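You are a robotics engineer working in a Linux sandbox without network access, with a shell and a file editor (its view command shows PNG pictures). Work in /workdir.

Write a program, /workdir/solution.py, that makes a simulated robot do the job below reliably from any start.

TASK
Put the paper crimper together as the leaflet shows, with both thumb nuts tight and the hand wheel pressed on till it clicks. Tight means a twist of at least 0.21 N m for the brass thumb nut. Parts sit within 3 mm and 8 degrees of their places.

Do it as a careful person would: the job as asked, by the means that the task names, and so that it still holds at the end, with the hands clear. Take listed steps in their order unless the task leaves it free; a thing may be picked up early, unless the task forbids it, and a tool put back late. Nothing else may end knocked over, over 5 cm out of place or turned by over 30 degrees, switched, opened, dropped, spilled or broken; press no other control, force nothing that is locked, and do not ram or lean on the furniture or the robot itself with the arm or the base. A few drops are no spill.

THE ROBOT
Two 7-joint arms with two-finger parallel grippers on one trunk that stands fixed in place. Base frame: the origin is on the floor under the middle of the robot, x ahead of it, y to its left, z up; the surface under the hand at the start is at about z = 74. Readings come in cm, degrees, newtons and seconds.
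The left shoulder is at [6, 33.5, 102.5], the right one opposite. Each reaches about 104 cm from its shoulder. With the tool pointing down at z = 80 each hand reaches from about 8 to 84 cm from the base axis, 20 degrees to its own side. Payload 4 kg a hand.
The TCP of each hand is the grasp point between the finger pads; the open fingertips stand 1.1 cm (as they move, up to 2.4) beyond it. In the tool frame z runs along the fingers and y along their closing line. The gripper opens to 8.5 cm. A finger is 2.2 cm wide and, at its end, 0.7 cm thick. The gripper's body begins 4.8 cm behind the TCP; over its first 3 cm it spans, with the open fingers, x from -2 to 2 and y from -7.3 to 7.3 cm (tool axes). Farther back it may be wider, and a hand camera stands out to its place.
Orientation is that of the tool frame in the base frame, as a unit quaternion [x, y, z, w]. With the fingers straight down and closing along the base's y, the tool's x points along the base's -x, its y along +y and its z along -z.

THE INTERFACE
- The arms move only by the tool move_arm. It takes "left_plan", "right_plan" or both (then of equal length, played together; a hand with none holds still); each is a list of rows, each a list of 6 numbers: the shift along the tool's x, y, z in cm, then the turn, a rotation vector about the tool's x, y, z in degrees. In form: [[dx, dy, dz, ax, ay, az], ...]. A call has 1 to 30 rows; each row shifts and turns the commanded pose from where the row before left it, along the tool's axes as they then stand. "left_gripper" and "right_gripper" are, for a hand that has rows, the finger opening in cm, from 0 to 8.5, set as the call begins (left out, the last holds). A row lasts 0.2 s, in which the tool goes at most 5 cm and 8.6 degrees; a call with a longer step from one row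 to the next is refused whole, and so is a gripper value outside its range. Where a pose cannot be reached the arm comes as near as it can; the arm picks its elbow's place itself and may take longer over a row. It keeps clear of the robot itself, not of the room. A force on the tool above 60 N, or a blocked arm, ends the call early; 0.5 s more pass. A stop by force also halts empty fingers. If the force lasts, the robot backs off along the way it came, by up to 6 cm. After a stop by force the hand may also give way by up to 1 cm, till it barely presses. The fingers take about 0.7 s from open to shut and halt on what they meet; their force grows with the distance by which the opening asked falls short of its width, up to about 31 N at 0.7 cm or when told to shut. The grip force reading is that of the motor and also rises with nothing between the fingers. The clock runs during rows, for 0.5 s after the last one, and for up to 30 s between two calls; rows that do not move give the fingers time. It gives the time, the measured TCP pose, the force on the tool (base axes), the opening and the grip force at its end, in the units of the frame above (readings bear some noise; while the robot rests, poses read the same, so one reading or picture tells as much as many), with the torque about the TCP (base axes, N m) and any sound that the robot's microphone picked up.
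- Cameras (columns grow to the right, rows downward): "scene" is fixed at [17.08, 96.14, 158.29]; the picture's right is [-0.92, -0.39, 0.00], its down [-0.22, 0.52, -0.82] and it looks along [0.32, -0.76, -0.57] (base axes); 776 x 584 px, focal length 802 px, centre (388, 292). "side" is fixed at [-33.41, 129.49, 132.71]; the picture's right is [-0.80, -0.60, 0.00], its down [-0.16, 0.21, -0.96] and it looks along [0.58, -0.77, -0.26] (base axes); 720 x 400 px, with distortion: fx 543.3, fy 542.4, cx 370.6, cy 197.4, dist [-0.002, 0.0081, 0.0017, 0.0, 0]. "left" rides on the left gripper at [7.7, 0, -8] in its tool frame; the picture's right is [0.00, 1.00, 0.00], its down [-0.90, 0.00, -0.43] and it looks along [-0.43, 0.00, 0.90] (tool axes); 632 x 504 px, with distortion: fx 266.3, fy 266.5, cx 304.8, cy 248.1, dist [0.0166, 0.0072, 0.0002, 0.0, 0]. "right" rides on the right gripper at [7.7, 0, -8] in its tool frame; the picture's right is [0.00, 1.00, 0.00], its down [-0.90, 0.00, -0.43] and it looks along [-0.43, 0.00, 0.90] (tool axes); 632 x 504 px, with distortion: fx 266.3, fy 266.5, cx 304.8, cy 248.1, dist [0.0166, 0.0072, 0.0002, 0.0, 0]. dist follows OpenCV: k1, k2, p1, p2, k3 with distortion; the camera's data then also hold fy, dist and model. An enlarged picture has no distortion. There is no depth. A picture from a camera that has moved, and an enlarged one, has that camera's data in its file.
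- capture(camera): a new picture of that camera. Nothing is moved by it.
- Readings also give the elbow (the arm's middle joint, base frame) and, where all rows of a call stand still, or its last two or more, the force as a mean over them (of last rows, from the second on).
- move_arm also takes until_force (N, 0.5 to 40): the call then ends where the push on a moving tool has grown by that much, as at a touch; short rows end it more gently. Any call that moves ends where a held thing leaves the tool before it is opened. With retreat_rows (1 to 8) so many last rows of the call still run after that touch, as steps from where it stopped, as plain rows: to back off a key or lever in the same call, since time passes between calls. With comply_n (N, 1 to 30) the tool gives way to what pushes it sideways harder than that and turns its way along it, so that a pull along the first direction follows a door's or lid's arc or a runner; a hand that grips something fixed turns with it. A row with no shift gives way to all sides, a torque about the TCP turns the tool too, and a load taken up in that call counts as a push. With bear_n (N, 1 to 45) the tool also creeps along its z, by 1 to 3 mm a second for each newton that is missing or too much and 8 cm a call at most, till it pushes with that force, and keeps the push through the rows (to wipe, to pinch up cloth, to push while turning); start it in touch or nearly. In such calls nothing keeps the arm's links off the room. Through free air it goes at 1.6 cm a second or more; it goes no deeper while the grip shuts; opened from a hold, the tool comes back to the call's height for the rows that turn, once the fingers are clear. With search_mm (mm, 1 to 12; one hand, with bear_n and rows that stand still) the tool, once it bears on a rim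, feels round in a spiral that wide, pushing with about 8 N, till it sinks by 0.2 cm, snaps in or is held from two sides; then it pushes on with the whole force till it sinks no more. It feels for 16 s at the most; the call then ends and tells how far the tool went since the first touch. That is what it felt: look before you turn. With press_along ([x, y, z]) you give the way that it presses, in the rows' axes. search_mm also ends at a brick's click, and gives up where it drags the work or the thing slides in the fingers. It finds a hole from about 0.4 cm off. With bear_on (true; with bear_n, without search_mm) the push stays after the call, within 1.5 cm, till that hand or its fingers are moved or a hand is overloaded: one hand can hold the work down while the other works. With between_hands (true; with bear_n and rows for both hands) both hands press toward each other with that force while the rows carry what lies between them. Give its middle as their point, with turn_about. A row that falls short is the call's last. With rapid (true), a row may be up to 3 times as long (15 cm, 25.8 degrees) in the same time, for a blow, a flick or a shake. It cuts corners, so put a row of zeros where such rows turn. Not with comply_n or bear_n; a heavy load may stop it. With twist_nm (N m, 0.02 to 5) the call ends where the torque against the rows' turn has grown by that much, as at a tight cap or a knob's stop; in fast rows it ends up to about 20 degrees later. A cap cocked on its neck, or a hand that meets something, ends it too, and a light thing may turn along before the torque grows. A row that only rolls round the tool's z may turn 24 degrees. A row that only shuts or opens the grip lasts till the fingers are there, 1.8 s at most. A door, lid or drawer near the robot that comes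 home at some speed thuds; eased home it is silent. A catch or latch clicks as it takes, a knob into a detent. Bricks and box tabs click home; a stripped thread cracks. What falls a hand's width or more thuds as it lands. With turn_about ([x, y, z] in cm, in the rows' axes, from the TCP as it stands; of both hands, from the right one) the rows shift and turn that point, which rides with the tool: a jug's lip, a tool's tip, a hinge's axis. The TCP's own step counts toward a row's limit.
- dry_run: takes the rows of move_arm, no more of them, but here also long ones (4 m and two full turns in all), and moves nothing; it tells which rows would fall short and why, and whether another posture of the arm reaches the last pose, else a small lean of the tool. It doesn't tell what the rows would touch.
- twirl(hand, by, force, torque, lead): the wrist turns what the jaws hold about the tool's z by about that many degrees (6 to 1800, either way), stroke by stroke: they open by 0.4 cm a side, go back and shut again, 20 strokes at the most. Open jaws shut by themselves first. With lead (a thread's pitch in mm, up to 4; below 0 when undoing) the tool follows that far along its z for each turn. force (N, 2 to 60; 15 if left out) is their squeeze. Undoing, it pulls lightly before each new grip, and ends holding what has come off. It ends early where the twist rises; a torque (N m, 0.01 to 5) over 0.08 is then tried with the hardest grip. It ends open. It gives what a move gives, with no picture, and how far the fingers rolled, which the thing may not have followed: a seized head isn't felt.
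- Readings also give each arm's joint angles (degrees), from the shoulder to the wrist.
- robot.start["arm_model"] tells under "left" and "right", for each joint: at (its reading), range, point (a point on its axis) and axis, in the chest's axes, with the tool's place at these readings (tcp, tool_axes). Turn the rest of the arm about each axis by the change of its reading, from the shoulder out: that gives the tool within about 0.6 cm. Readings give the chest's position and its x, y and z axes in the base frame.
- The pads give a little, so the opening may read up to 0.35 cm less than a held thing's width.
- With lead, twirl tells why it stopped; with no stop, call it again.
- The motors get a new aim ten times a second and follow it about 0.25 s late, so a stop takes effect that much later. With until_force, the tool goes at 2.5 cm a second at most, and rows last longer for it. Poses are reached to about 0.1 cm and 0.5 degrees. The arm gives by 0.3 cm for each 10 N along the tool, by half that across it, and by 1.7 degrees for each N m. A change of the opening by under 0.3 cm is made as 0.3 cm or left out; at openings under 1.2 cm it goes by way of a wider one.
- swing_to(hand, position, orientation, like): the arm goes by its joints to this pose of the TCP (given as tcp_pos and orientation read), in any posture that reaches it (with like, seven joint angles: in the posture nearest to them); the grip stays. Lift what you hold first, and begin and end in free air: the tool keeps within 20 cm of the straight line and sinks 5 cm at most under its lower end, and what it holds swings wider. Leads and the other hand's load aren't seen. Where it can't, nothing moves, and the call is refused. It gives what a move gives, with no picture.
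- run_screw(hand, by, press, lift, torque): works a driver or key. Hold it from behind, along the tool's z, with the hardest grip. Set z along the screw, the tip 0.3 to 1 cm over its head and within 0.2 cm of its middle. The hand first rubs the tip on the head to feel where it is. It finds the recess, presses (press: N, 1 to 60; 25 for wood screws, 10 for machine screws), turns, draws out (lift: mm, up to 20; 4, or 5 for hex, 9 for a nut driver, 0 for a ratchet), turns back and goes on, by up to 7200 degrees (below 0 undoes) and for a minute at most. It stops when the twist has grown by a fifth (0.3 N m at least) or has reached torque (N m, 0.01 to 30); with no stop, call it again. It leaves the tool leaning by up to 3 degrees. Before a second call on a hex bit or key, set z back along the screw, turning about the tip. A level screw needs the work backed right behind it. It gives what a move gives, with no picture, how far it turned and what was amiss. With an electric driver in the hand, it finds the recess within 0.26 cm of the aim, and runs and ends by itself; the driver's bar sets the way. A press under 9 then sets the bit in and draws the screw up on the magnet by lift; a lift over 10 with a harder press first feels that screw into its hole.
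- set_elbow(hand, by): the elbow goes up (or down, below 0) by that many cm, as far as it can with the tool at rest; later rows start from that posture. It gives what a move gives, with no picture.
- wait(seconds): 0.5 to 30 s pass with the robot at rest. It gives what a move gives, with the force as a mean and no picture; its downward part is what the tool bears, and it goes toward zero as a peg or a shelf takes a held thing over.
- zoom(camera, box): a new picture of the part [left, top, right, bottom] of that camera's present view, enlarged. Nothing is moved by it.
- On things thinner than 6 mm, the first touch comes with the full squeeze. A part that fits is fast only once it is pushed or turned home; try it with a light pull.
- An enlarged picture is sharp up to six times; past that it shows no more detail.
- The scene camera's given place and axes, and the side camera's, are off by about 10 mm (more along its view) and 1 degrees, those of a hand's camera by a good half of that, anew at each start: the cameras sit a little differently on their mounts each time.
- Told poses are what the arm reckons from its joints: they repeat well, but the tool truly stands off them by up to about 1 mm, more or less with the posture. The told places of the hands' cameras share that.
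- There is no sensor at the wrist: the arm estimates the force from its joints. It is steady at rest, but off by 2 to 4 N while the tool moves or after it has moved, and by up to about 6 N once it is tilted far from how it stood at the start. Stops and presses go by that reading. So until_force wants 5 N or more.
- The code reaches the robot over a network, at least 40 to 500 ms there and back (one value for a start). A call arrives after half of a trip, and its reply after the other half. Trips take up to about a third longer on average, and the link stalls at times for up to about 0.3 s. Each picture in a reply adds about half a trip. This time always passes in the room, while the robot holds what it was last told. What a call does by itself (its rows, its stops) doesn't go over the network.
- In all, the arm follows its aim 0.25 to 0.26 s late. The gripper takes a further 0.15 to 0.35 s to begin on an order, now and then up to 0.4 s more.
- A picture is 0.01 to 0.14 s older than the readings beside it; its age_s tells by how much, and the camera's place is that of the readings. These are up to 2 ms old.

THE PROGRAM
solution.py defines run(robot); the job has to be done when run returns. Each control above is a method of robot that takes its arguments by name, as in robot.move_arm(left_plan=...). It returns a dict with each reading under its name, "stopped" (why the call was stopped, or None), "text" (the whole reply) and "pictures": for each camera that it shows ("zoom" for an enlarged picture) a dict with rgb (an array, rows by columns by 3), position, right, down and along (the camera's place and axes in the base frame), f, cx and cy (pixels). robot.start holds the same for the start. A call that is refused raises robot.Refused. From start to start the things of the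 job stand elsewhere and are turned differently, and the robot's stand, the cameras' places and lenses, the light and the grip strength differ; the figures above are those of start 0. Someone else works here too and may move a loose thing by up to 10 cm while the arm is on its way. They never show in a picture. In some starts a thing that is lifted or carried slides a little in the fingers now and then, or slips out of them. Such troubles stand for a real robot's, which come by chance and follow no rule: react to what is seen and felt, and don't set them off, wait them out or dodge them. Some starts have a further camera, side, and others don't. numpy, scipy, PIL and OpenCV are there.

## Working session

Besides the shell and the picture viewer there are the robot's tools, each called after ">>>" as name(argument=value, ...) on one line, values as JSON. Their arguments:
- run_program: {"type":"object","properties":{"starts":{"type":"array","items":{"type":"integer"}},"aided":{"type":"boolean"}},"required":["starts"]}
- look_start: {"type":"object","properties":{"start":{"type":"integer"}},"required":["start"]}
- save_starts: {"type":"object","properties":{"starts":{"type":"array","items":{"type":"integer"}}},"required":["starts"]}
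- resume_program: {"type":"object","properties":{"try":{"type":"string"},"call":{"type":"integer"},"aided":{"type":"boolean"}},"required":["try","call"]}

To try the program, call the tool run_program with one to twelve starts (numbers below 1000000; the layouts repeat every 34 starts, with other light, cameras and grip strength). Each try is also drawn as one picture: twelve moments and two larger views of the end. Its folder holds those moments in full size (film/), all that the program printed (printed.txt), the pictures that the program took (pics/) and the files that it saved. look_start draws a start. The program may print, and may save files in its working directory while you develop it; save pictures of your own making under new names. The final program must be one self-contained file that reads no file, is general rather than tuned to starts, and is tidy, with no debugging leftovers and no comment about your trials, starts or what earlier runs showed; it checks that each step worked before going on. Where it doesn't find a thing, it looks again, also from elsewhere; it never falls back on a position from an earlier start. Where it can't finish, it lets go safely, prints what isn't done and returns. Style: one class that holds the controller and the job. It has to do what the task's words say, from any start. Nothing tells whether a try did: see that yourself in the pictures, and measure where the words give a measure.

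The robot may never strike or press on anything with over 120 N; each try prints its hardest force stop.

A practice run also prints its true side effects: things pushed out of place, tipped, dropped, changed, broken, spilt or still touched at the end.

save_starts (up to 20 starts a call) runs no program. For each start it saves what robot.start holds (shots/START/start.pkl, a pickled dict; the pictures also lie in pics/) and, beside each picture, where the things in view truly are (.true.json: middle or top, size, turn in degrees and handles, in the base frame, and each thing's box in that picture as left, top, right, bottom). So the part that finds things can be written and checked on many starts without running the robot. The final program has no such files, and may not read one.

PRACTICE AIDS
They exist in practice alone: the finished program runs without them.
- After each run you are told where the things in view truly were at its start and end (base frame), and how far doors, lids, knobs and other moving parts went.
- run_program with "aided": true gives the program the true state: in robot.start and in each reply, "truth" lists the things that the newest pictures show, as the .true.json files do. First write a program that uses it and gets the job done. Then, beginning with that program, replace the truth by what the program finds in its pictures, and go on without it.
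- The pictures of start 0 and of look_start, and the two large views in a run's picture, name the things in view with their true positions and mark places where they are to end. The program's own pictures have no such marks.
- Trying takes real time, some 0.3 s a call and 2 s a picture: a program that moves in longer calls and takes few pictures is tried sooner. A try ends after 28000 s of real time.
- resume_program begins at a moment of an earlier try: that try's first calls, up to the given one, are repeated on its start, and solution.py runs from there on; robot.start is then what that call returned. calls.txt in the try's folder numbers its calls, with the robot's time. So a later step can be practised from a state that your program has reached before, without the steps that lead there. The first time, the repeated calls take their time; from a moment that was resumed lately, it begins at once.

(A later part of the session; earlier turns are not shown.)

```bash
cd /workdir; ls -la . src; wc -l src/*.py; cat src/a_geom.py src/b_vision.py
```

```text
.:
total 140
drwxr-xr-x  8 agent agent  4096 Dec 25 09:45 .
drwxr-xr-x 22 root  root   4096 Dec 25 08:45 ..
-rw-r--r--  1 agent agent  8005 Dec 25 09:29 cal008.pkl
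-rw-r--r--  1 agent agent  2421 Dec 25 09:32 dev.py
-rw-r--r--  1 agent agent  1928 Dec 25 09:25 exp1.py
-rw-r--r--  1 agent agent  1440 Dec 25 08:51 lib0.py
-rw-r--r--  1 agent agent   510 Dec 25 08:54 mont.py
-rw-r--r--  1 agent agent  3777 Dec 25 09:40 o1.txt
-rw-r--r--  1 agent agent  3877 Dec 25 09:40 o2.txt
drwxr-xr-x  2 agent agent  4096 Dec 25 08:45 pics
drwxr-xr-x 20 agent agent  4096 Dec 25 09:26 runs
drwxr-xr-x 22 agent agent  4096 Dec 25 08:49 shots
-rw-r--r--  1 agent agent 21239 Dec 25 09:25 solution.py
drwxr-xr-x  2 agent agent  4096 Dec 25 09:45 src
drwxr-xr-x  3 agent agent  4096 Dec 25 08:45 start0
-rw-r--r--  1 agent agent  1081 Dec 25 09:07 t1.py
-rw-r--r--  1 agent agent  3342 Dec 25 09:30 t10.py
-rw-r--r--  1 agent agent  2241 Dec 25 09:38 t11.py
-rw-r--r--  1 agent agent   604 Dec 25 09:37 t12.py
-rw-r--r--  1 agent agent  2194 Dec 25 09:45 t13.py
-rw-r--r--  1 agent agent   431 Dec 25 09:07 t2.py
-rw-r--r--  1 agent agent  2754 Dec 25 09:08 t3.py
-rw-r--r--  1 agent agent  1938 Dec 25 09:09 t4.py
-rw-r--r--  1 agent agent  1417 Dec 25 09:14 t5.py
-rw-r--r--  1 agent agent   739 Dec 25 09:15 t6.py
-rw-r--r--  1 agent agent   923 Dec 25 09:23 t7.py
-rw-r--r--  1 agent agent   180 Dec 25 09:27 t8.py
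-rw-r--r--  1 agent agent  1529 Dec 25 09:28 t9.py
drwxr-xr-x  2 agent agent  4096 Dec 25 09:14 v

src:
total 76
drwxr-xr-x 2 agent agent  4096 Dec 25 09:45 .
drwxr-xr-x 8 agent agent  4096 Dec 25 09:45 ..
-rw-r--r-- 1 agent agent  7331 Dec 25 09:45 a_geom.py
-rw-r--r-- 1 agent agent  6873 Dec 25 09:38 b_vision.py
-rw-r--r-- 1 agent agent  5736 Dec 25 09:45 c_robot.py
-rw-r--r-- 1 agent agent  8024 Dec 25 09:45 d_parts.py
-rw-r--r-- 1 agent agent  9173 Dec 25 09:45 e_find.py
-rw-r--r-- 1 agent agent 22958 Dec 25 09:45 f_job.py
  174 src/a_geom.py
  120 src/b_vision.py
  114 src/c_robot.py
  140 src/d_parts.py
  171 src/e_find.py
  420 src/f_job.py
 1139 total
from functools import cache
from itertools import product
from types import SimpleNamespace as Record

import cv2
import numpy as np
from scipy.optimize import least_squares
from scipy.spatial import ConvexHull
from scipy.spatial.transform import Rotation

EX, EY, EZ = np.eye(3)


# ---------------------------------------------------------------- poses (4 x 4, cm)

def pose(position=(0, 0, 0), rotation=np.eye(3)):
    T = np.eye(4)
    T[:3, :3], T[:3, 3] = rotation, position
    return T


def shift(x=0.0, y=0.0, z=0.0):
    return pose((x, y, z))


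def turn(axis, degrees):
    return pose(rotation=Rotation.from_rotvec(np.radians(degrees) * np.asarray(axis, float)).as_matrix())


def inverse(T):
    return pose(-T[:3, :3].T @ T[:3, 3], T[:3, :3].T)


def apply(T, points):
    return np.asarray(points, float) @ T[:3, :3].T + T[:3, 3]


def nudged(T, twist):
    """T shifted by twist[:3] and turned about its own origin by twist[3:] (radians), in the outer axes."""
    return pose(T[:3, 3] + twist[:3], Rotation.from_rotvec(twist[3:]).as_matrix() @ T[:3, :3])


def offset(A, B):
    """The twist that nudges A onto B."""
    return np.r_[B[:3, 3] - A[:3, 3], Rotation.from_matrix(B[:3, :3] @ A[:3, :3].T).as_rotvec()]


def gap(A, B):
    """Distance (cm) and angle (degrees) between two poses."""
    twist = offset(A, B)
    return np.linalg.norm(twist[:3]), np.degrees(np.linalg.norm(twist[3:]))


def unit(v):
    return v / np.maximum(np.linalg.norm(v, axis=-1, keepdims=True), 1e-12)


def dot(a, b):
    return (a * b).sum(-1)


# ---------------------------------------------------------------- shapes

def box(xs, ys, zs, rounding=0.0):
    low, high = np.sort(np.array([xs, ys, zs], float), axis=1).T
    return Record(kind="box", low=low, high=high, rounding=rounding,
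                  planes=np.r_[np.c_[np.eye(3), -high], np.c_[-np.eye(3), low]])


def rod(start, end, radius, sides=0):
    """A cylinder, or a prism with that many sides and its corners at the radius."""
    start, end = np.array(start, float), np.array(end, float)
    axis = unit(end - start)
    u = unit(np.cross(axis, EZ if abs(axis[2]) < 0.9 else EY))
    v = np.cross(axis, u)
    n = sides or 12
    angles = np.arange(n) * 2 * np.pi / n
    normals = np.outer(np.cos(angles), u) + np.outer(np.sin(angles), v)
    planes = np.r_[np.c_[normals, -normals @ start - radius * np.cos(np.pi / n)],
                   [[*axis, -axis @ end], [*-axis, axis @ start]]]
    return Record(kind="rod", start=start, end=end, axis=axis, u=u, v=v, radius=radius, sides=sides,
                  normals=normals, planes=planes)


def hull(planes):
    """Convex bodies, each given by its planes, packed for distance and sight tests."""
    return Record(planes=np.concatenate(planes), starts=np.cumsum([0] + [len(p) for p in planes[:-1]]))


def placed(shape, T, margin=0.0):
    """The planes of a shape's solids at a pose, grown by a margin."""
    back = inverse(T)
    return [solid.planes @ back - [0, 0, 0, margin] for solid in shape.solids]


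def distance(bodies, points):
    """How far each point is outside the nearest body; below zero inside it."""
    heights = points @ bodies.planes[:, :3].T + bodies.planes[:, 3]
    return np.maximum.reduceat(heights, bodies.starts, axis=-1).min(-1)


def clearance(body, poses, world):
    """For each pose of a body, the room that is left between it and the world."""
    turns, places = poses[:, :3, :3], poses[:, None, :3, 3]
    room = distance(world.bodies, body.points @ turns.transpose(0, 2, 1) + places).min(1)
    if len(world.points) and room.max() > 0:
        room = np.minimum(room, distance(body.bodies, (world.points - places) @ turns).min(1))
    return room


def hidden(bodies, points, eye):
    """Whether a body lies between each point and the eye."""
    a = points @ bodies.planes[:, :3].T + bodies.planes[:, 3]
    b = bodies.planes[:, :3] @ eye + bodies.planes[:, 3]
    t = a / np.where(np.abs(a - b) < 1e-9, 1e-9, a - b)
    enter = np.maximum.reduceat(np.where(a > 0, np.where(b > 0, 2, t), 0), bodies.starts, axis=1)
    leave = np.minimum.reduceat(np.where((a <= 0) & (b > 0), t, 1), bodies.starts, axis=1)
    return (enter < leave).any(1)


def line_marks(start, end, a, b, rounding, step):
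    """Marks along an edge between two faces: rows of place, tangent, both face normals and rounding."""
    length = np.linalg.norm(end - start)
    n = max(1, round(length / step))
    points = start + np.outer((np.arange(n) + 0.75) / (n + 0.5), end - start)
    return np.c_[points, np.tile(np.r_[(end - start) / length, a, b, rounding], (n, 1))]


def ring_marks(centre, normal, radius, step, hole=False):
    """Marks round the rim of a disc or of a hole."""
    ring = rod(centre, np.add(centre, normal), radius)
    n = max(12, round(2 * np.pi * radius / step))
    angles = np.arange(n) * 2 * np.pi / n
    out = np.outer(np.cos(angles), ring.u) + np.outer(np.sin(angles), ring.v)
    face = np.tile(ring.axis, (n, 1))
    return np.c_[centre + radius * out, np.cross(face, out), face, face if hole else out, np.zeros(n)]


def solid_marks(solid, step):
    if solid.kind == "box":
        for k in range(3):
            i, j = (k + 1) % 3, (k + 2) % 3
            for si, sj in ((-1, -1), (-1, 1), (1, -1), (1, 1)):
                a, b = si * np.eye(3)[i], sj * np.eye(3)[j]
                start = np.where(a + b > 0, solid.high, solid.low)
                end = np.where(np.eye(3)[k] > 0, solid.high, start)
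                yield line_marks(start, end, a, b, solid.rounding, step)
        return
    for centre, normal in ((solid.start, -solid.axis), (solid.end, solid.axis)):
        if not solid.sides:
            yield ring_marks(centre, normal, solid.radius, step)
            continue
        for side in solid.normals:
            middle = centre + side * solid.radius * np.cos(np.pi / solid.sides)
            half = np.cross(normal, side) * solid.radius * np.sin(np.pi / solid.sides)
            yield line_marks(middle - half, middle + half, normal, side, 0, step)
    for a, b in zip(solid.normals[:solid.sides], np.roll(solid.normals, 1, axis=0)):
        corner = unit(a + b) * solid.radius
        yield line_marks(solid.start + corner, solid.end + corner, a, b, 0, step)


def shape(solids, holes=(), step=0.4):
    """A rigid thing: convex solids, with marks on the edges where its surface folds outward."""
    bodies = hull([solid.planes for solid in solids])
    marks = np.concatenate([m for solid in solids for m in solid_marks(solid, step)])
    P, A, B = marks[:, :3], marks[:, 6:9], marks[:, 9:12]
    marks = marks[(distance(bodies, P + 0.02 * A - 0.05 * B) > 0) & (distance(bodies, P + 0.02 * B - 0.05 * A) > 0)]
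    corners = marks[:, :3]
    marks = np.concatenate([marks] + [ring_marks(np.array(c, float), n, r, step / 2, True) for c, n, r in holes])
    core = hull([solid.planes + [0, 0, 0, 0.03 + 0.3 * getattr(solid, "rounding", 0)] for solid in solids])
    flanks = [np.linspace(solid.start, solid.end, 9) + solid.radius * side
              for solid in solids if solid.kind == "rod" and solid.radius > 0.5 for side in solid.normals]
    return Record(solids=solids, marks=marks, corners=corners, skin=np.concatenate([corners] + flanks), core=core, step=step,
                  radius=np.linalg.norm(corners, axis=1).max())


# ---------------------------------------------------------------- fitting shapes to pictures

def project(view, points):
    local = apply(inverse(view.camera), points)
    return local[..., :2] / np.maximum(local[..., 2:], 1e-3) * view.f + view.centre


def cast(view, pixels, height):
    """Where the rays through pixels meet the level plane at that height."""
    rays = np.c_[(np.atleast_2d(pixels) - view.centre) / view.f, np.ones(len(np.atleast_2d(pixels)))]
    rays = rays @ view.camera[:3, :3].T
    return view.camera[:3, 3] + rays * ((height - view.camera[2, 3]) / np.minimum(rays[:, 2:], -1e-3))


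def sample(image, pixels):
    flat = pixels.reshape(len(pixels), -1, 2).astype(np.float32)
    values = cv2.remap(image, flat, None, cv2.INTER_LINEAR, borderMode=cv2.BORDER_REPLICATE)
    return values.reshape(pixels.shape[:-1] + image.shape[2:])


def outline(form, T, view, blockers=None, most=2000):
    """The points of a shape's edges that a view shows, with their outward directions in the picture."""
    eye = apply(inverse(T), view.camera[:3, 3])
    P, tangent, A, B, rounding = np.split(form.marks, [3, 6, 9, 12], axis=1)
    ray = unit(eye - P)
    facing = np.c_[dot(A, ray), dot(B, ray)]
    rim = facing.min(1) < 0
    across = unit(np.cross(tangent, ray))
    across *= np.sign(dot(across, A + B))[:, None]
    P = P + rounding * (np.where(rim[:, None], across, unit(A + B)) - A - B)
    sharp = (dot(A, B) < 0.5) | (dot(A, B) > 0.999)
    keep = (facing.max(1) > 0.02) & (rim | sharp & (facing.min(1) > 0.06))
    rows = [np.c_[P, tangent, across, rim][keep]]
    for solid in form.solids:
        if solid.kind == "rod" and not solid.sides:
            toward = eye - solid.start - solid.axis * ((eye - solid.start) @ solid.axis)
            c = min(solid.radius / np.linalg.norm(toward), 1.0)
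            line = line_marks(solid.start, solid.end, EZ, EZ, 0, form.step)[:, :6]
            for side in (-1, 1):
                out = c * unit(toward) + side * np.sqrt(1 - c * c) * np.cross(solid.axis, unit(toward))
                rows.append(np.c_[line[:, :3] + solid.radius * out, line[:, 3:], np.tile([*out, 1], (len(line), 1))])
    rows = np.concatenate(rows)
    rows = rows[::len(rows) // most + 1]
    rows = rows[~hidden(form.core, rows[:, :3], eye)]
    points = apply(T, rows[:, :3])
    pixels = project(view, points)
    along = project(view, apply(T, rows[:, :3] + 0.01 * rows[:, 3:6])) - pixels
    outward = project(view, apply(T, rows[:, :3] + 0.01 * rows[:, 6:9])) - pixels
    normals = unit(along[:, ::-1] * [1, -1])
    normals *= np.where(dot(normals, outward) < 0, -1, 1)[:, None]
    depth = (points - view.camera[:3, 3]) @ view.camera[:3, 2]
    keep = ((pixels > 4) & (pixels < np.array(view.rgb.shape[1::-1]) - 5)).all(1) & (depth > 2)
    keep &= np.linalg.norm(along, axis=1) * depth / view.f > 0.0025
    if blockers is not None and keep.any():
        keep[keep] = ~hidden(blockers, points[keep], view.camera[:3, 3])
    return Record(points=points[keep], pixels=pixels[keep], normals=normals[keep], rim=rows[keep, 9] > 0,
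                  scale=view.f / depth[keep], share=keep.sum() / max(len(keep), 1))


def match_edges(view, seen, reach):
    """For each outline point, how far along its normal (px) the likeliest edge lies, and how clear that is."""
    span = np.maximum(reach * seen.scale, 2.5)
    stride = max(1.0, span.max() / 16)
    steps = np.arange(-np.ceil(span.max() / stride) - 2, np.ceil(span.max() / stride) + 3) * stride
    sideways = seen.normals[:, ::-1] * [1, -1] * np.clip(0.05 * seen.scale, 0.8, 3)[:, None]
    grid = (seen.pixels[:, None, None] + steps[None, :, None, None] * seen.normals[:, None, None]
            + np.arange(-2, 3)[None, None, :, None] * sideways[:, None, None])
    profile = sample(view.smooth, grid).mean(2)
    slope = np.linalg.norm(profile[:, 2:] - profile[:, :-2], axis=2)
    left, middle, right = slope[:, :-2], slope[:, 1:-1], slope[:, 2:]
    place = steps[2:-2] + stride * 0.5 * (right - left) / np.maximum(2 * middle - left - right, 1e-6)
    clarity = np.where((middle >= left) & (middle > right), middle / (middle + 0.05), 0)
    merit = clarity ** 2 * np.exp(-0.5 * (place / (0.7 * span[:, None])) ** 2)
    best = (np.arange(len(merit)), merit.argmax(1))
    return np.where(merit[best] > 0, place[best], 0), np.where(merit[best] > 0, clarity[best], 0), span


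def edge_equations(form, T, view, blockers, reach):
    """Weighted equations (cm) that pull a shape's outline onto a picture's edges, or None if it isn't in sight."""
    seen = outline(form, T, view, blockers)
    if len(seen.points) < 6:
        return None
    miss, clarity, span = match_edges(view, seen, reach)
    local = apply(inverse(view.camera), seen.points)
    pull = np.c_[seen.normals, -dot(seen.normals, local[:, :2]) / local[:, 2]] @ view.camera[:3, :3].T
    weight = clarity * np.where(seen.rim, 1, 0.7) / np.sqrt(1 + (miss / (0.35 * span)) ** 2)
    weight /= np.maximum(0.03, 0.25 * span / seen.scale)
    close = np.abs(miss) < np.maximum(1.2, 0.05 * seen.scale)
    return Record(points=seen.points, pull=pull * weight[:, None], miss=miss / seen.scale * weight,
                  agree=close * np.minimum(1, clarity / 0.5), rim=seen.rim)


def stiffness(sigmas):
    """Weights of a prior, from its spreads along three axes (cm) and about them (degrees)."""
    return np.diag(1 / (np.array(sigmas, float) * np.repeat([1, np.pi / 180], 3)) ** 2)


def fit(form, T, view, blockers=None, sigmas=(1, 1, 1, 15, 15, 15), reach=0.5, axes=np.eye(3)):
    """Refine a pose on a picture's edges. Gives it with the share of its edges that the picture bears out."""
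    spin = np.kron(np.eye(2), axes)
    prior, guess = spin @ stiffness(sigmas) @ spin.T, T
    for width in np.r_[np.geomspace(reach, min(reach, 0.08), 7), 0.06, 0.06]:
        equations = edge_equations(form, T, view, blockers, width)
        if equations is None:
            return T, 0.0
        J = np.c_[equations.pull, np.cross(equations.points - T[:3, 3], equations.pull)]
        damping = stiffness([width] * 3 + [40 * width] * 3)
        T = nudged(T, np.linalg.solve(prior + damping + J.T @ J, prior @ offset(T, guess) + J.T @ equations.miss))
    return T, float(equations.agree.mean())


def make_view(picture, correction=np.eye(4)):
    axes = Rotation.from_matrix(np.array([picture["right"], picture["down"], picture["along"]]).T).as_matrix()
    told, rgb = pose(picture["position"], axes), np.asarray(picture["rgb"], np.float32)
    logs = np.log(cv2.GaussianBlur(rgb, (0, 0), 1.5) + 4)
    return Record(told=told, camera=told @ correction, f=picture["f"], centre=np.array([picture["cx"], picture["cy"]]) - 0.5,
                  rgb=rgb, smooth=cv2.GaussianBlur(np.sqrt(rgb / 255), (0, 0), 0.8),
                  tint=logs[..., [0, 2, 1]] - logs[..., 1:2] * np.float32([1, 1, 0]))
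```

```bash
cd /workdir; cat src/c_robot.py src/d_parts.py
```

```text
# ---------------------------------------------------------------- the arms and their grippers

SHOULDER = {"left": np.array([6, 33.5, 102.5]), "right": np.array([6, -33.5, 102.5])}
OTHER = {"left": "right", "right": "left"}
UPPER_ARM, FOREARM, HAND_LENGTH, REACH = 42.05, 31.45, 30.95, 72.9
MOUNT = pose((7.7, 0, -8)) @ turn(EY, -25.5) @ turn(EZ, 90)
PICTURE = Record(size=np.array([632, 504]), f=266.3, centre=np.array([305, 248]))


def wrapped(degrees):
    return (degrees + 180) % 360 - 180


def pointing_down(position, heading, lean=(0, 0, 0)):
    """A tool pose: its camera toward the heading, and the whole then leant by a rotation vector."""
    return pose(position, Rotation.from_rotvec(lean).as_matrix()) @ turn(EZ, heading) @ turn(EX, 180)


def attitude(T):
    """The heading and lean of a tool pose."""
    lean = unit(np.cross(-EZ, T[:3, 2])) * np.arccos(np.clip(-T[2, 2], -1, 1))
    ahead = Rotation.from_rotvec(-lean).apply(T[:3, 0])
    return np.degrees(np.arctan2(ahead[1], ahead[0])), lean


def wrist_of(tools):
    return tools[..., :3, 3] - HAND_LENGTH * tools[..., :3, 2]


def posture(hand, tools, elbow=None):
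    """The arm's stretch and the wrist's roll and bend at tool poses; with the elbow up, unless it is given."""
    line = wrist_of(tools) - SHOULDER[hand]
    span, along = np.linalg.norm(line, axis=-1), unit(line)
    cos = np.clip((span ** 2 + FOREARM ** 2 - UPPER_ARM ** 2) / (2 * span * FOREARM), -1, 1)[..., None]
    forearm = along * cos - unit(EZ - along * along[..., 2:]) * np.sqrt(1 - cos ** 2)
    if elbow is not None:
        forearm = unit(wrist_of(tools) - elbow)
    x, y, z = (dot(forearm, tools[..., :3, k]) for k in range(3))
    return span, np.degrees(np.arctan2(y, x)), np.degrees(np.arccos(np.clip(z, -1, 1)))


def strain(hand, tools):
    """How awkward tool poses are for an arm; endless for those that it can't take."""
    span, roll, bend = posture(hand, tools)
    lean = np.degrees(np.arccos(np.clip(-tools[..., 2, 2], -1, 1)))
    cost = (lean / 25) ** 2 + (np.maximum(span - 68, 0) / 4) ** 2 + (np.maximum(np.abs(roll) - 110, 0) / 50) ** 2
    able = (span < REACH) & (span > 34) & (np.abs(roll) < 165) & (bend > 22) & (bend < 108) & (lean < 66)
    return np.where(able, cost, np.inf)


def within_reach(hand, T, pivot=None, reach=REACH):
    """The pose leant about a pivot toward the shoulder, as far as the arm's length demands."""
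    pivot = T[:3, 3] if pivot is None else pivot
    a, b = wrist_of(T) - pivot, SHOULDER[hand] - pivot
    limit = (a @ a + b @ b - reach ** 2) / (2 * np.linalg.norm(a) * np.linalg.norm(b))
    excess = np.degrees(np.arccos(np.clip(unit(a) @ unit(b), -1, 1)) - np.arccos(np.clip(limit, -1, 1)))
    return pose(pivot) @ turn(unit(np.cross(a, b)), max(excess, 0)) @ pose(-pivot) @ T


def viewpoint(hand, target, distance, heading, lean=(0, 0, 0)):
    """A tool pose whose camera sees the target clear of the fingers."""
    sight = MOUNT[:3, 3] + distance * unit(np.array([-0.1, 0, 1]))
    return within_reach(hand, pointing_down(target, heading, lean) @ pose(-sight), np.array(target, float), 70)


def between(A, B, spin=0.0):
    """Poses on the straight way from A to B; the heading changes the way that is nearest to spin."""
    (heading, lean), (final_heading, final_lean) = attitude(A), attitude(B)
    spin += wrapped(final_heading - heading - spin)
    n = max(gap(A, B)[0] / 4, (abs(spin) + np.degrees(np.linalg.norm(final_lean - lean))) / 8, 1)
    return [pointing_down(A[:3, 3] + t * (B[:3, 3] - A[:3, 3]), heading + t * spin, lean + t * (final_lean - lean))
            for t in np.linspace(0, 1, int(np.ceil(n)) + 1)[1:]]


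def rows_through(poses, pace=4.8):
    """The rows of move_arm that lead through the poses."""
    rows = []
    for A, B in zip(poses, poses[1:]):
        length, angle = gap(A, B)
        n = int(np.ceil(max(length / pace, angle / 8.4, 1)))
        way = [nudged(A, offset(A, B) * k / n) for k in range(n + 1)]
        for P, Q in zip(way, way[1:]):
            rows.append((offset(np.eye(4), inverse(P) @ Q) * np.repeat([1, 180 / np.pi], 3)).tolist())
    return rows


def fingertip(opening):
    """How far the fingertips stand beyond the TCP."""
    return np.sqrt(5.75 ** 2 - (opening / 2 - 0.57) ** 2) - 3.3


def prism(xs, section):
    """A convex solid between two values of x, given by its section in y and z."""
    corners = np.array([(x, y, z) for x in xs for y, z in section], float)
    return Record(corners=corners, planes=np.unique(ConvexHull(corners).equations.round(6), axis=0))


@cache
def gripper(width, play=0.0):
    """The hand in the tool's axes, its fingers with play outward: pads, fingers, links, body and camera."""
    inner, tip, solids = width / 2, fingertip(width), []
    back = inner + 0.72 + play
    for side, (half, section) in product((-1, 1), (
            (1.1, [(inner, tip), (back, tip), (back, tip - 3.75), (inner, tip - 3.75)]),
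            (0.8, [(back, tip - 0.2), (back + 0.65, tip - 0.6), (back + 0.8, tip - 4.4), (back, tip - 4.4)]),
            (2.0, [(inner, tip - 4.3), (back, tip - 3.75), (back + 2.3, tip - 4.5), (7.4, -7), (7.4, -11), (0.5, -11), (0.5, -7.5)]))):
        solids.append(prism((-half, half), [(side * y, z) for y, z in section]))
    for xs, half, front, rear in (((-2, 2), 4, -5.8, -8), ((-4.6, 4.6), 4.9, -7.6, -36), ((-8, -3), 2.5, -8, -22),
                                  ((5.4, 11.2), 2.5, -6.6, -12)):
        solids.append(prism(xs, [(-half, front), (half, front), (half, rear), (-half, rear)]))
    return Record(solids=solids, points=np.concatenate([solid.corners for solid in solids]),
                  bodies=hull([solid.planes for solid in solids]), in_sight=Record(solids=solids[:-2]))


# ---------------------------------------------------------------- the crimper (x ahead, y along the rollers)

TABLE, BOARD = 74.0, 0.9
SIDES = (1, -1)


def frame_shape():
    solids = [box((-8, 8), (-9.3, 9.3), (0, 1), 0.08)]
    for side in SIDES:
        solids += [rod((-1.52 * side, 6.7 * side, 8.8), (-1.52 * side, 6.7 * side, 10.8), 0.3),
                   box((-0.7, 0.7), (6 * side, 7.4 * side), (0, 2.55))]
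        for face in SIDES:
            solids += [box((0.64 * face, 2.39 * face), (6 * side, 7.4 * side), (0, 8.88), 0.09),
                       box((0.8 * face, 2.3 * face), (5.5 * side, 6 * side), (0, 3.1)),
                       rod((5.5 * face, 3 * side, 0), (5.5 * face, 3 * side, 2.4), 0.3)]
    return shape(solids)


def board_shape():
    """The board round the frame, with the holders of bridge, rollers and wheel."""
    solids = [box((-9.5, 18.5), (-36, 36), (-3, 0))]
    for side in SIDES:
        solids += [box((4.3, 9.7), 23.5 + side * np.array([4.55, 5.45]), (0, 1)),
                   box((3.9, 7.1), -30.9 + side * np.array([1.0, 1.5]), (0, 1.5))]
        for middle in (23.5, -22.5):
            ys = middle + side * np.array([6.4, 7.2])
            solids += [box(14.3 + face * np.array([0.65, 1.45]), ys, (0, 2.5)) for face in SIDES]
    return shape(solids)


def roller_shape(stub):
    solids = [rod((0, -5.4, 0), (0, 5.4, 0), 1.5), rod((0, -9.4 if stub else -9, 0), (0, 9, 0), 0.6)]
    return shape(solids + [rod((0, -11.2, 0), (0, -9, 0), 0.39)] * stub)


FORMS = dict(
    table=shape([box((0, 200), (-200, 200), (TABLE - 10, TABLE))], step=100),
    leaflet=shape([box((0, 1), (-25, 25), (0, 32))], step=1.5),
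    frame=frame_shape(), board=board_shape(), purple=roller_shape(False), teal=roller_shape(True),
    wood=shape([box((-2.1, 2.1), (-4.8, 4.8), (-1.7, 1.7))],
               [((0, 3 * side, 1.7 * face), face * EZ, 0.36) for side in SIDES for face in SIDES]),
    bearing=shape([box((-half, half), ys, (-0.95, 0.95), 0.05)
                   for half, ys in ((1.1, (0.075, 1.85)), (0.59, (-1.5, 0.1)), (1.1, (-1.85, -1.47)))], step=0.2),
    bridge=shape([box((-2.4, 2.4), (-8, 8), (-0.4, 0.4))],
                 [((-1.52 * side, 6.7 * side, 0.4 * face), face * EZ, 0.38) for side in SIDES for face in SIDES]),
    nut=shape([rod((0, 0, -0.75), (0, 0, 0.75), 1.4, 12)], [((0, 0, 0.75 * face), face * EZ, 0.33) for face in SIDES], 0.2),
    wheel=shape([rod((0, -0.9, 0), (0, 0.9, 0), 2.2)], [((0, 0.9 * face, 0), face * EY, 0.425) for face in SIDES], 0.25))

LYING, ON_SIDE, ON_END = np.eye(4), turn(EY, 90), turn(EX, 90)

# The ways that each part can rest, with the turn about the upright after which each looks the same.
RESTS = dict(
    frame=[(LYING, 180)], purple=[(LYING, 180)], teal=[(LYING, 360)], bridge=[(LYING, 180), (turn(EY, 180), 180)],
    wood=[(LYING, 180), (ON_SIDE, 180), (ON_END, 180)], nut=[(LYING, 30), (ON_END @ turn(EZ, 15), 180)],
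    bearing=[(LYING, 360), (ON_SIDE, 360), (ON_END, 180), (inverse(ON_END), 180)], wheel=[(LYING, 180), (ON_END, 1)])

# Colours as logarithms of red / green, blue / green and green, less those of the mat: mean and spread.
TINTS = dict(
    mat=((0, 0, -0.1), (0.02, 0.025, 0.35)), table=((0.2, -0.265, 0.15), (0.025, 0.045, 0.35)),
    frame=((0.09, -0.11, 0.3), (0.03, 0.04, 0.35)), bridge=((0.065, -0.05, 0.4), (0.03, 0.035, 0.35)),
    wood=((0.3, -0.39, -0.05), (0.04, 0.06, 0.4)), nut=((0.25, -0.78, -0.1), (0.1, 0.16, 0.55)),
    bearing=((0.07, -0.005, -0.9), (0.025, 0.04, 0.45)), wheel=((1.05, -0.07, -1), (0.25, 0.12, 0.5)),
    purple=((0.35, 0.52, -0.55), (0.1, 0.15, 0.5)), teal=((-0.78, 0, -0.1), (0.25, 0.08, 0.5)))
GLINTING = ("nut", "bridge", "frame")

COUNTS = dict(purple=1, teal=1, bridge=1, wheel=1, wood=2, bearing=4, nut=2)
HOLDERS = dict(purple=shift(14.3, 23.5, 1.8), teal=shift(14.3, -22.5, 1.8), bridge=shift(7, 23.5, 1.4), wheel=shift(5.5, -30.9, 2.2))
LEAFLET = shift(22.5, 0, -BOARD) @ turn(EY, 27)


def seat(kind, name, T, entry, way=EZ):
    """A part's place in the frame; it comes from the side of way, and meets the frame at the distance entry."""
    return Record(kind=kind, name=name, T=T, entry=entry, way=way)


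def bearing_seats(level, height):
    return [seat("bearing", f"{level} {name} bearing block", turn(EZ, yaw) @ shift(0, 7.4, height), 9.83 - height)
            for name, yaw in (("left", 0), ("right", 180))]


STEPS = [[seat("wood", "rear wooden block", shift(5.5, 0, 2.7), 1.6), seat("wood", "front wooden block", shift(-5.5, 0, 2.7), 1.6)],
         [seat("purple", "purple roller", shift(z=3.15), 6.33)],
         bearing_seats("lower", 4.7),
         [seat("teal", "teal roller", shift(z=6.25), 3.23)],
         bearing_seats("upper", 7.8),
         [seat("bridge", "bridge", shift(z=9.3), 2.1)],
         [seat("nut", "left thumb nut", shift(-1.52, 6.7, 10.45), 1.3), seat("nut", "right thumb nut", shift(1.52, -6.7, 10.45), 1.3)],
         [seat("wheel", "hand wheel", shift(0, -10.3, 6.25), 1.8, -EY)]]


def turns(axis, step, flip=None):
    """All turns about an axis in such steps, and the same after a half turn about the axis flip."""
    ways = [turn(axis, angle) for angle in np.arange(0, 360, step)]
    return np.array(ways + [way @ turn(flip, 180) for way in ways if flip is not None])


SYMMETRIES = dict(wood=turns(EZ, 180, EY), purple=turns(EY, 5, EZ), teal=turns(EY, 5), bearing=turns(EY, 180),
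                  bridge=turns(EZ, 180), nut=turns(EZ, 30, EX), wheel=turns(EY, 7.5, EZ))


def pinch(width, face, offsets, depths, across=EX, middle=0.0, most=180):
    """Two faces to grip, and the ways to do so: slanted by up to most, shifted along them, the tips so deep past their middle."""
    base = pointing_down((0, middle, 0), 0 if across is EY else 90)
    return Record(width=width, face=face, offsets=offsets, depths=depths, most=most, T=ON_SIDE @ base if across is EZ else base)


ROLLER_PINCH = pinch(3.0, (5.4, 0.6), (0, -1.2, 1.2, -2.4, 2.4), (0.6, 0.9, 1.2), most=30)
PINCHES = dict(
    wood=[pinch(4.2, (4.8, 1.7), (0, -1.2, 1.2, -2.4, 2.4), (-0.6, 0, 0.6, 1.2)),
          pinch(3.4, (4.8, 2.1), (0,), (-0.6, 0.3, 1.2), EZ)],
    purple=[ROLLER_PINCH], teal=[ROLLER_PINCH],
    bearing=[pinch(2.2, (0.89, 0.95), np.arange(-4, 5) * 0.3, (-0.1, 0.25, 0.6, 0.9), middle=0.96),
             pinch(3.7, (1.1, 0.95), (0, -0.5, 0.5), (-0.2, 0.1, 0.4, 0.7), EY),
             pinch(1.9, (0.89, 1.1), (0, -0.5, 0.5), (0, 0.4, 0.8), EZ, 0.96)],
    bridge=[pinch(4.8, (8, 0.4), (0, -1.2, 1.2), (0.15, 0.5, 0.9))],
    nut=[pinch(2.7, (0.36, 0.75), (0,), (-0.15, 0.15, 0.45, 0.75))],
    wheel=[pinch(4.4, (0.9, 0.6), (0, -0.4, 0.4), (0.3, 0.6, 0.9, 1.2))])


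@cache
def grasps(kind):
    """The ways to hold a part: poses of the tool in the part's axes, with their widths and how poor the hold is."""
    found = []
    for faces in PINCHES[kind]:
        tip, hand, rows = fingertip(faces.width), gripper(faces.width + 0.4), []
        grid = np.array([(x, 0, z) for x, z in product(*(np.linspace(-half, half, int(half / 0.06)) for half in faces.face))])
        for slant, heading, aside, depth in product(np.arange(-172.5, 181, 7.5), (0, 180), faces.offsets, faces.depths):
            T = turn(EY, slant) @ turn(EZ, heading) @ shift(aside, 0, depth - tip)
            local = apply(inverse(T), grid)
            touched = grid[(np.abs(local[:, 0]) < 1.1) & (local[:, 2] < tip - 0.05) & (local[:, 2] > tip - 3.75)]
            if abs(slant) <= faces.most and len(touched) > 3:
                rows.append((faces.T @ T, len(touched), np.linalg.norm(apply(faces.T, touched.mean(0)))))
        fullest = np.percentile([area for _, area, _ in rows], 80)
        for T, area, lever in rows:
            if area > 0.3 * fullest and distance(hand.bodies, apply(inverse(T), FORMS[kind].skin)).min() > 0.1:
                found.append((T, faces.width, 0.4 * max(fullest / area - 1, 0) + (lever / 2.2) ** 2))
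    poses, widths, costs = map(np.array, zip(*found))
    return Record(poses=poses, widths=widths, costs=costs)
```

```bash
cd /workdir; cat src/e_find.py
```

```text
# ---------------------------------------------------------------- finding parts

def mat_tint(view):
    """The tint of the mat, which is the bluest of the large areas in a picture."""
    tints = view.tint[::4, ::4].reshape(-1, 3)
    order = np.argsort(tints[:, 0] - tints[:, 1])
    tint = np.median(tints[order[len(order) // 14:len(order) // 6]], axis=0)
    return np.median(tints[np.abs(tints - tint)[:, :2].max(1) < 0.05], axis=0)


def mat_mask(view, board):
    """Which pixels have the mat behind them."""
    pixels = np.dstack(np.meshgrid(*(np.arange(2, n, 4) for n in PICTURE.size)))
    local = apply(inverse(board), cast(view, pixels.reshape(-1, 2), board[2, 3]))
    inside = (np.abs(local[:, :2] - (4.5, 0)) < (12.8, 34.8)).all(1).reshape(pixels.shape[:2])
    return cv2.resize(inside.astype(np.float32), view.rgb.shape[1::-1])


def likeness(kind, view, glints=True):
    """For each pixel, how likely it is by its colour to show that kind of part."""
    odds = {name: np.exp(-0.5 * (((view.tint - np.float32(view.mat + mean)) / np.float32(spread)) ** 2).sum(2))
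            for name, (mean, spread) in TINTS.items()}
    if kind == "wood":
        odds["wood"], odds["table"] = odds["wood"] + odds["table"] * view.on_mat, odds["table"] * (1 - view.on_mat)
    share = odds[kind] / (sum(odds.values()) + 0.003)
    return np.maximum(share, np.float32(0.6) * (view.rgb[..., :2].min(2) > 235)) if glints and kind in GLINTING else share


def evidence(kind, view, blur):
    """Maps to score outlines on: the products of the picture's gradients at a blur (px), and the part's colour."""
    image = cv2.GaussianBlur(view.smooth, (0, 0), blur)
    gx, gy = (cv2.Sobel(image, cv2.CV_32F, *order, scale=np.hypot(blur, 1.2) / 8) for order in ((1, 0), (0, 1)))
    return Record(edges=np.dstack([dot(gx, gx), dot(gx, gy), dot(gy, gy)]), colour=likeness(kind, view))


def scores(seen, maps, shifts=np.zeros((1, 2))):
    """How well an outline, moved by each of the shifts (px), follows edges and encloses the part's colour."""
    if seen.rim.sum() < 8:
        return np.zeros(len(shifts)), np.zeros(len(shifts))
    pixels = seen.pixels + shifts[:, None]
    xx, xy, yy = np.moveaxis(sample(maps.edges, pixels), -1, 0)
    nx, ny = seen.normals.T
    across = xx * nx * nx + 2 * xy * nx * ny + yy * ny * ny
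    clear = np.sqrt(np.maximum(2 * across - xx - yy, 0))
    edge = np.average(clear / (clear + 0.012), axis=1, weights=np.where(seen.rim, 1, 0.6))
    step = (0.3 * seen.scale[:, None] * seen.normals)[seen.rim]
    colour = sample(maps.colour, pixels[:, seen.rim] - step) - sample(maps.colour, pixels[:, seen.rim] + step)
    return edge, colour.mean(1)


def floor_under(bodies, point):
    """The height of the topmost body at a place."""
    column = np.c_[np.tile(point[:2], (150, 1)), TABLE + np.arange(150) / 10 - 0.05]
    return column[distance(bodies, column) < 0, 2].max(initial=TABLE - 0.05) + 0.05


def set_down(form, T, level, eye):
    """The pose moved along the line of sight until the shape's lowest point is on a level."""
    ray = T[:3, 3] - eye
    return pose(ray * (level - apply(T, form.corners)[:, 2].min()) / ray[2]) @ T


def unrest(form, T, ground):
    """By how much a pose sinks into the ground, or lacks its support on some side of its middle."""
    if ground is None:
        return 0
    points = apply(T, form.corners)
    gaps, away = distance(ground.bodies, points), (points - T[:3, 3])[:, :2]
    hanging = max(gaps[side > -0.3].min() for side in np.c_[away, -away].T)
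    return min(max(0, -gaps.min() - 0.1) + max(0, hanging - 0.1), 0.7)


def stances(kind, place, ground):
    """The attitudes that a part may have at a place: rotation, level of its lowest point, and how odd it is."""
    radius = FORMS[kind].radius
    if ground is None:
        slopes = [(np.eye(4), TABLE + BOARD)]
    else:
        slopes = [(np.eye(4), floor_under(ground.bodies, place))]
        local = apply(inverse(ground.board), place)[:2] - (4.5, 0)
        for axis, beyond in enumerate(np.abs(local) - (14, 36)):
            if abs(beyond) < radius + 0.5:
                outward = ground.board[:3, axis] * np.sign(local[axis])
                steepest = np.degrees(np.arctan(1.5 / min(radius, 3)))
                slopes += [(np.eye(4), level) for level in (TABLE, TABLE + BOARD) if abs(level - slopes[0][1]) > 0.3]
                slopes += [(turn(np.cross(EZ, outward), share * steepest), TABLE) for share in (0.35, 0.6, 0.85)]
    for rank, (rest, period) in enumerate(RESTS[kind]):
        for yaw in np.arange(0, period, np.clip(25 / radius, 4, min(12, period / 3 + 4))) - 90:
            for slope, level in slopes if rank < 2 else slopes[:1]:
                yield slope @ turn(EZ, yaw) @ rest, level, 0.01 * rank + 0.01 * (slope[2, 2] < 1)


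def upright_axis(T):
    """The one of a pose's axes, either way round, that points most nearly up."""
    return max(np.r_[T[:3, :3].T, -T[:3, :3].T], key=lambda axis: axis[2])


def settle(kind, T, level, view, ground, reach=0.4):
    """Fit a part that rests on a level: flat if it nearly is, else with its tilt left free."""
    form, eye = FORMS[kind], view.camera[:3, 3]
    if ground is None:
        return fit(form, T, view, view.blockers, (2, 2, 2, 1, 1, 5), 3 * reach)
    for width in (reach, 0.15):
        up = upright_axis(T)
        flat = up[2] > np.cos(np.radians(3))
        if flat:
            T = nudged(T, np.r_[0, 0, 0, np.cross(up, EZ)])
        sigmas = (0.6, 0.6, 0.04, 0.3, 0.3, 12) if flat else (0.6, 0.6, 0.15, 6, 6, 12)
        T, agreement = fit(form, set_down(form, T, level, eye), view, view.blockers, sigmas, width)
    return T, agreement


def merit(kind, T, agreement, view, maps):
    """How sure a fitted pose is: about 1 for a part that is there, and less where little of it is in sight."""
    seen = outline(FORMS[kind], T, view, view.blockers)
    edge, colour = scores(seen, maps)
    return (0.4 * agreement + 0.6 * edge[0] + 0.3 * colour[0]) * min(1, 0.3 + seen.share)


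def locate(kind, view, place, ground, guesses=(), span=None):
    """The best pose for a part that the view shows within a span of a place, and its merit."""
    form, eye = FORMS[kind], view.camera[:3, 3]
    scale, span = view.f / ((place - eye) @ view.camera[:3, 2]), span or min(0.55 * form.radius, 4.5)
    steps = np.linspace(-span, span, 2 * int(min(span / 0.2, 9)) + 1) * scale
    coarse, fine = evidence(kind, view, 0.55 * (steps[1] - steps[0])), evidence(kind, view, max(0.5, 0.025 * scale))
    shifts, ranked = np.dstack(np.meshgrid(steps, steps)).reshape(-1, 2), []
    for stance, level, oddness in stances(kind, place, ground):
        T = set_down(form, pose(place) @ stance, level, eye)
        seen = outline(form, T, view, most=80)
        score = sum(scores(seen, coarse, shifts)) * min(1, 0.3 + seen.share)
        T[:3, 3] = cast(view, project(view, T[:3, 3]) + shifts[score.argmax()], T[2, 3])[0]
        ranked.append((score.max() - oddness - 0.3 * unrest(form, T, ground), T, level, oddness))
    results = []
    for _, T, level, oddness in sorted(ranked, key=lambda entry: -entry[0])[:12]:
        T, agreement = settle(kind, T, level, view, ground)
        results.append((T, merit(kind, T, agreement, view, fine) - oddness - 0.5 * unrest(form, T, ground)))
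    for guess in guesses:
        T, agreement = fit(form, guess, view, view.blockers, (0.4, 0.4, 0.08, 1.5, 1.5, 4), 0.4)
        results.append((T, merit(kind, T, agreement, view, fine) + 0.02))
    return max(results, key=lambda result: result[1])


def spots(kind, view, known, count):
    """Places where the view shows a patch of a part's colour and size, apart from the known bodies."""
    step, radius = 0.3, FORMS[kind].radius
    xs, ys = np.meshgrid(np.arange(18, 100, step), np.arange(-65, 65, step))
    points = np.dstack([xs, ys, np.full_like(xs, TABLE + 2)])
    pixels = project(view, points)
    share = sample(likeness(kind, view, kind != "nut"), pixels) * ((pixels > 0) & (pixels < PICTURE.size)).all(2)
    share[share > 0.05] *= ~hidden(known, points[share > 0.05], view.camera[:3, 3])
    for _ in range(count):
        near, far = (cv2.GaussianBlur(share, (0, 0), width * radius / step) for width in (0.4, 1.0))
        best = np.unravel_index((near - far).argmax(), near.shape)
        if near[best] - far[best] < 0.1:
            return
        yield points[best]
        share[np.linalg.norm(points - points[best], axis=2) < radius + 0.3] = 0


def hand_eye(sightings, correction, frame):
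    """The camera's correction and the frame's pose that fit the sightings (told camera pose, frame as seen from it)."""
    def misfit(x):
        C, F = nudged(correction, x[:6]), nudged(frame, x[6:])
        return np.concatenate([offset(told @ C @ seen, F) / np.repeat([0.06, 0.003], 3) for told, seen in sightings]
                              + [offset(np.eye(4), C) / [0.5, 0.5, 1, 0.015, 0.015, 0.015],
                                 [(F[2, 3] - TABLE - BOARD) / 0.15, F[0, 2] / 0.001, F[1, 2] / 0.001]])

    x = least_squares(misfit, np.zeros(12), loss="soft_l1", f_scale=2).x
    return nudged(correction, x[:6]), nudged(frame, x[6:])
```

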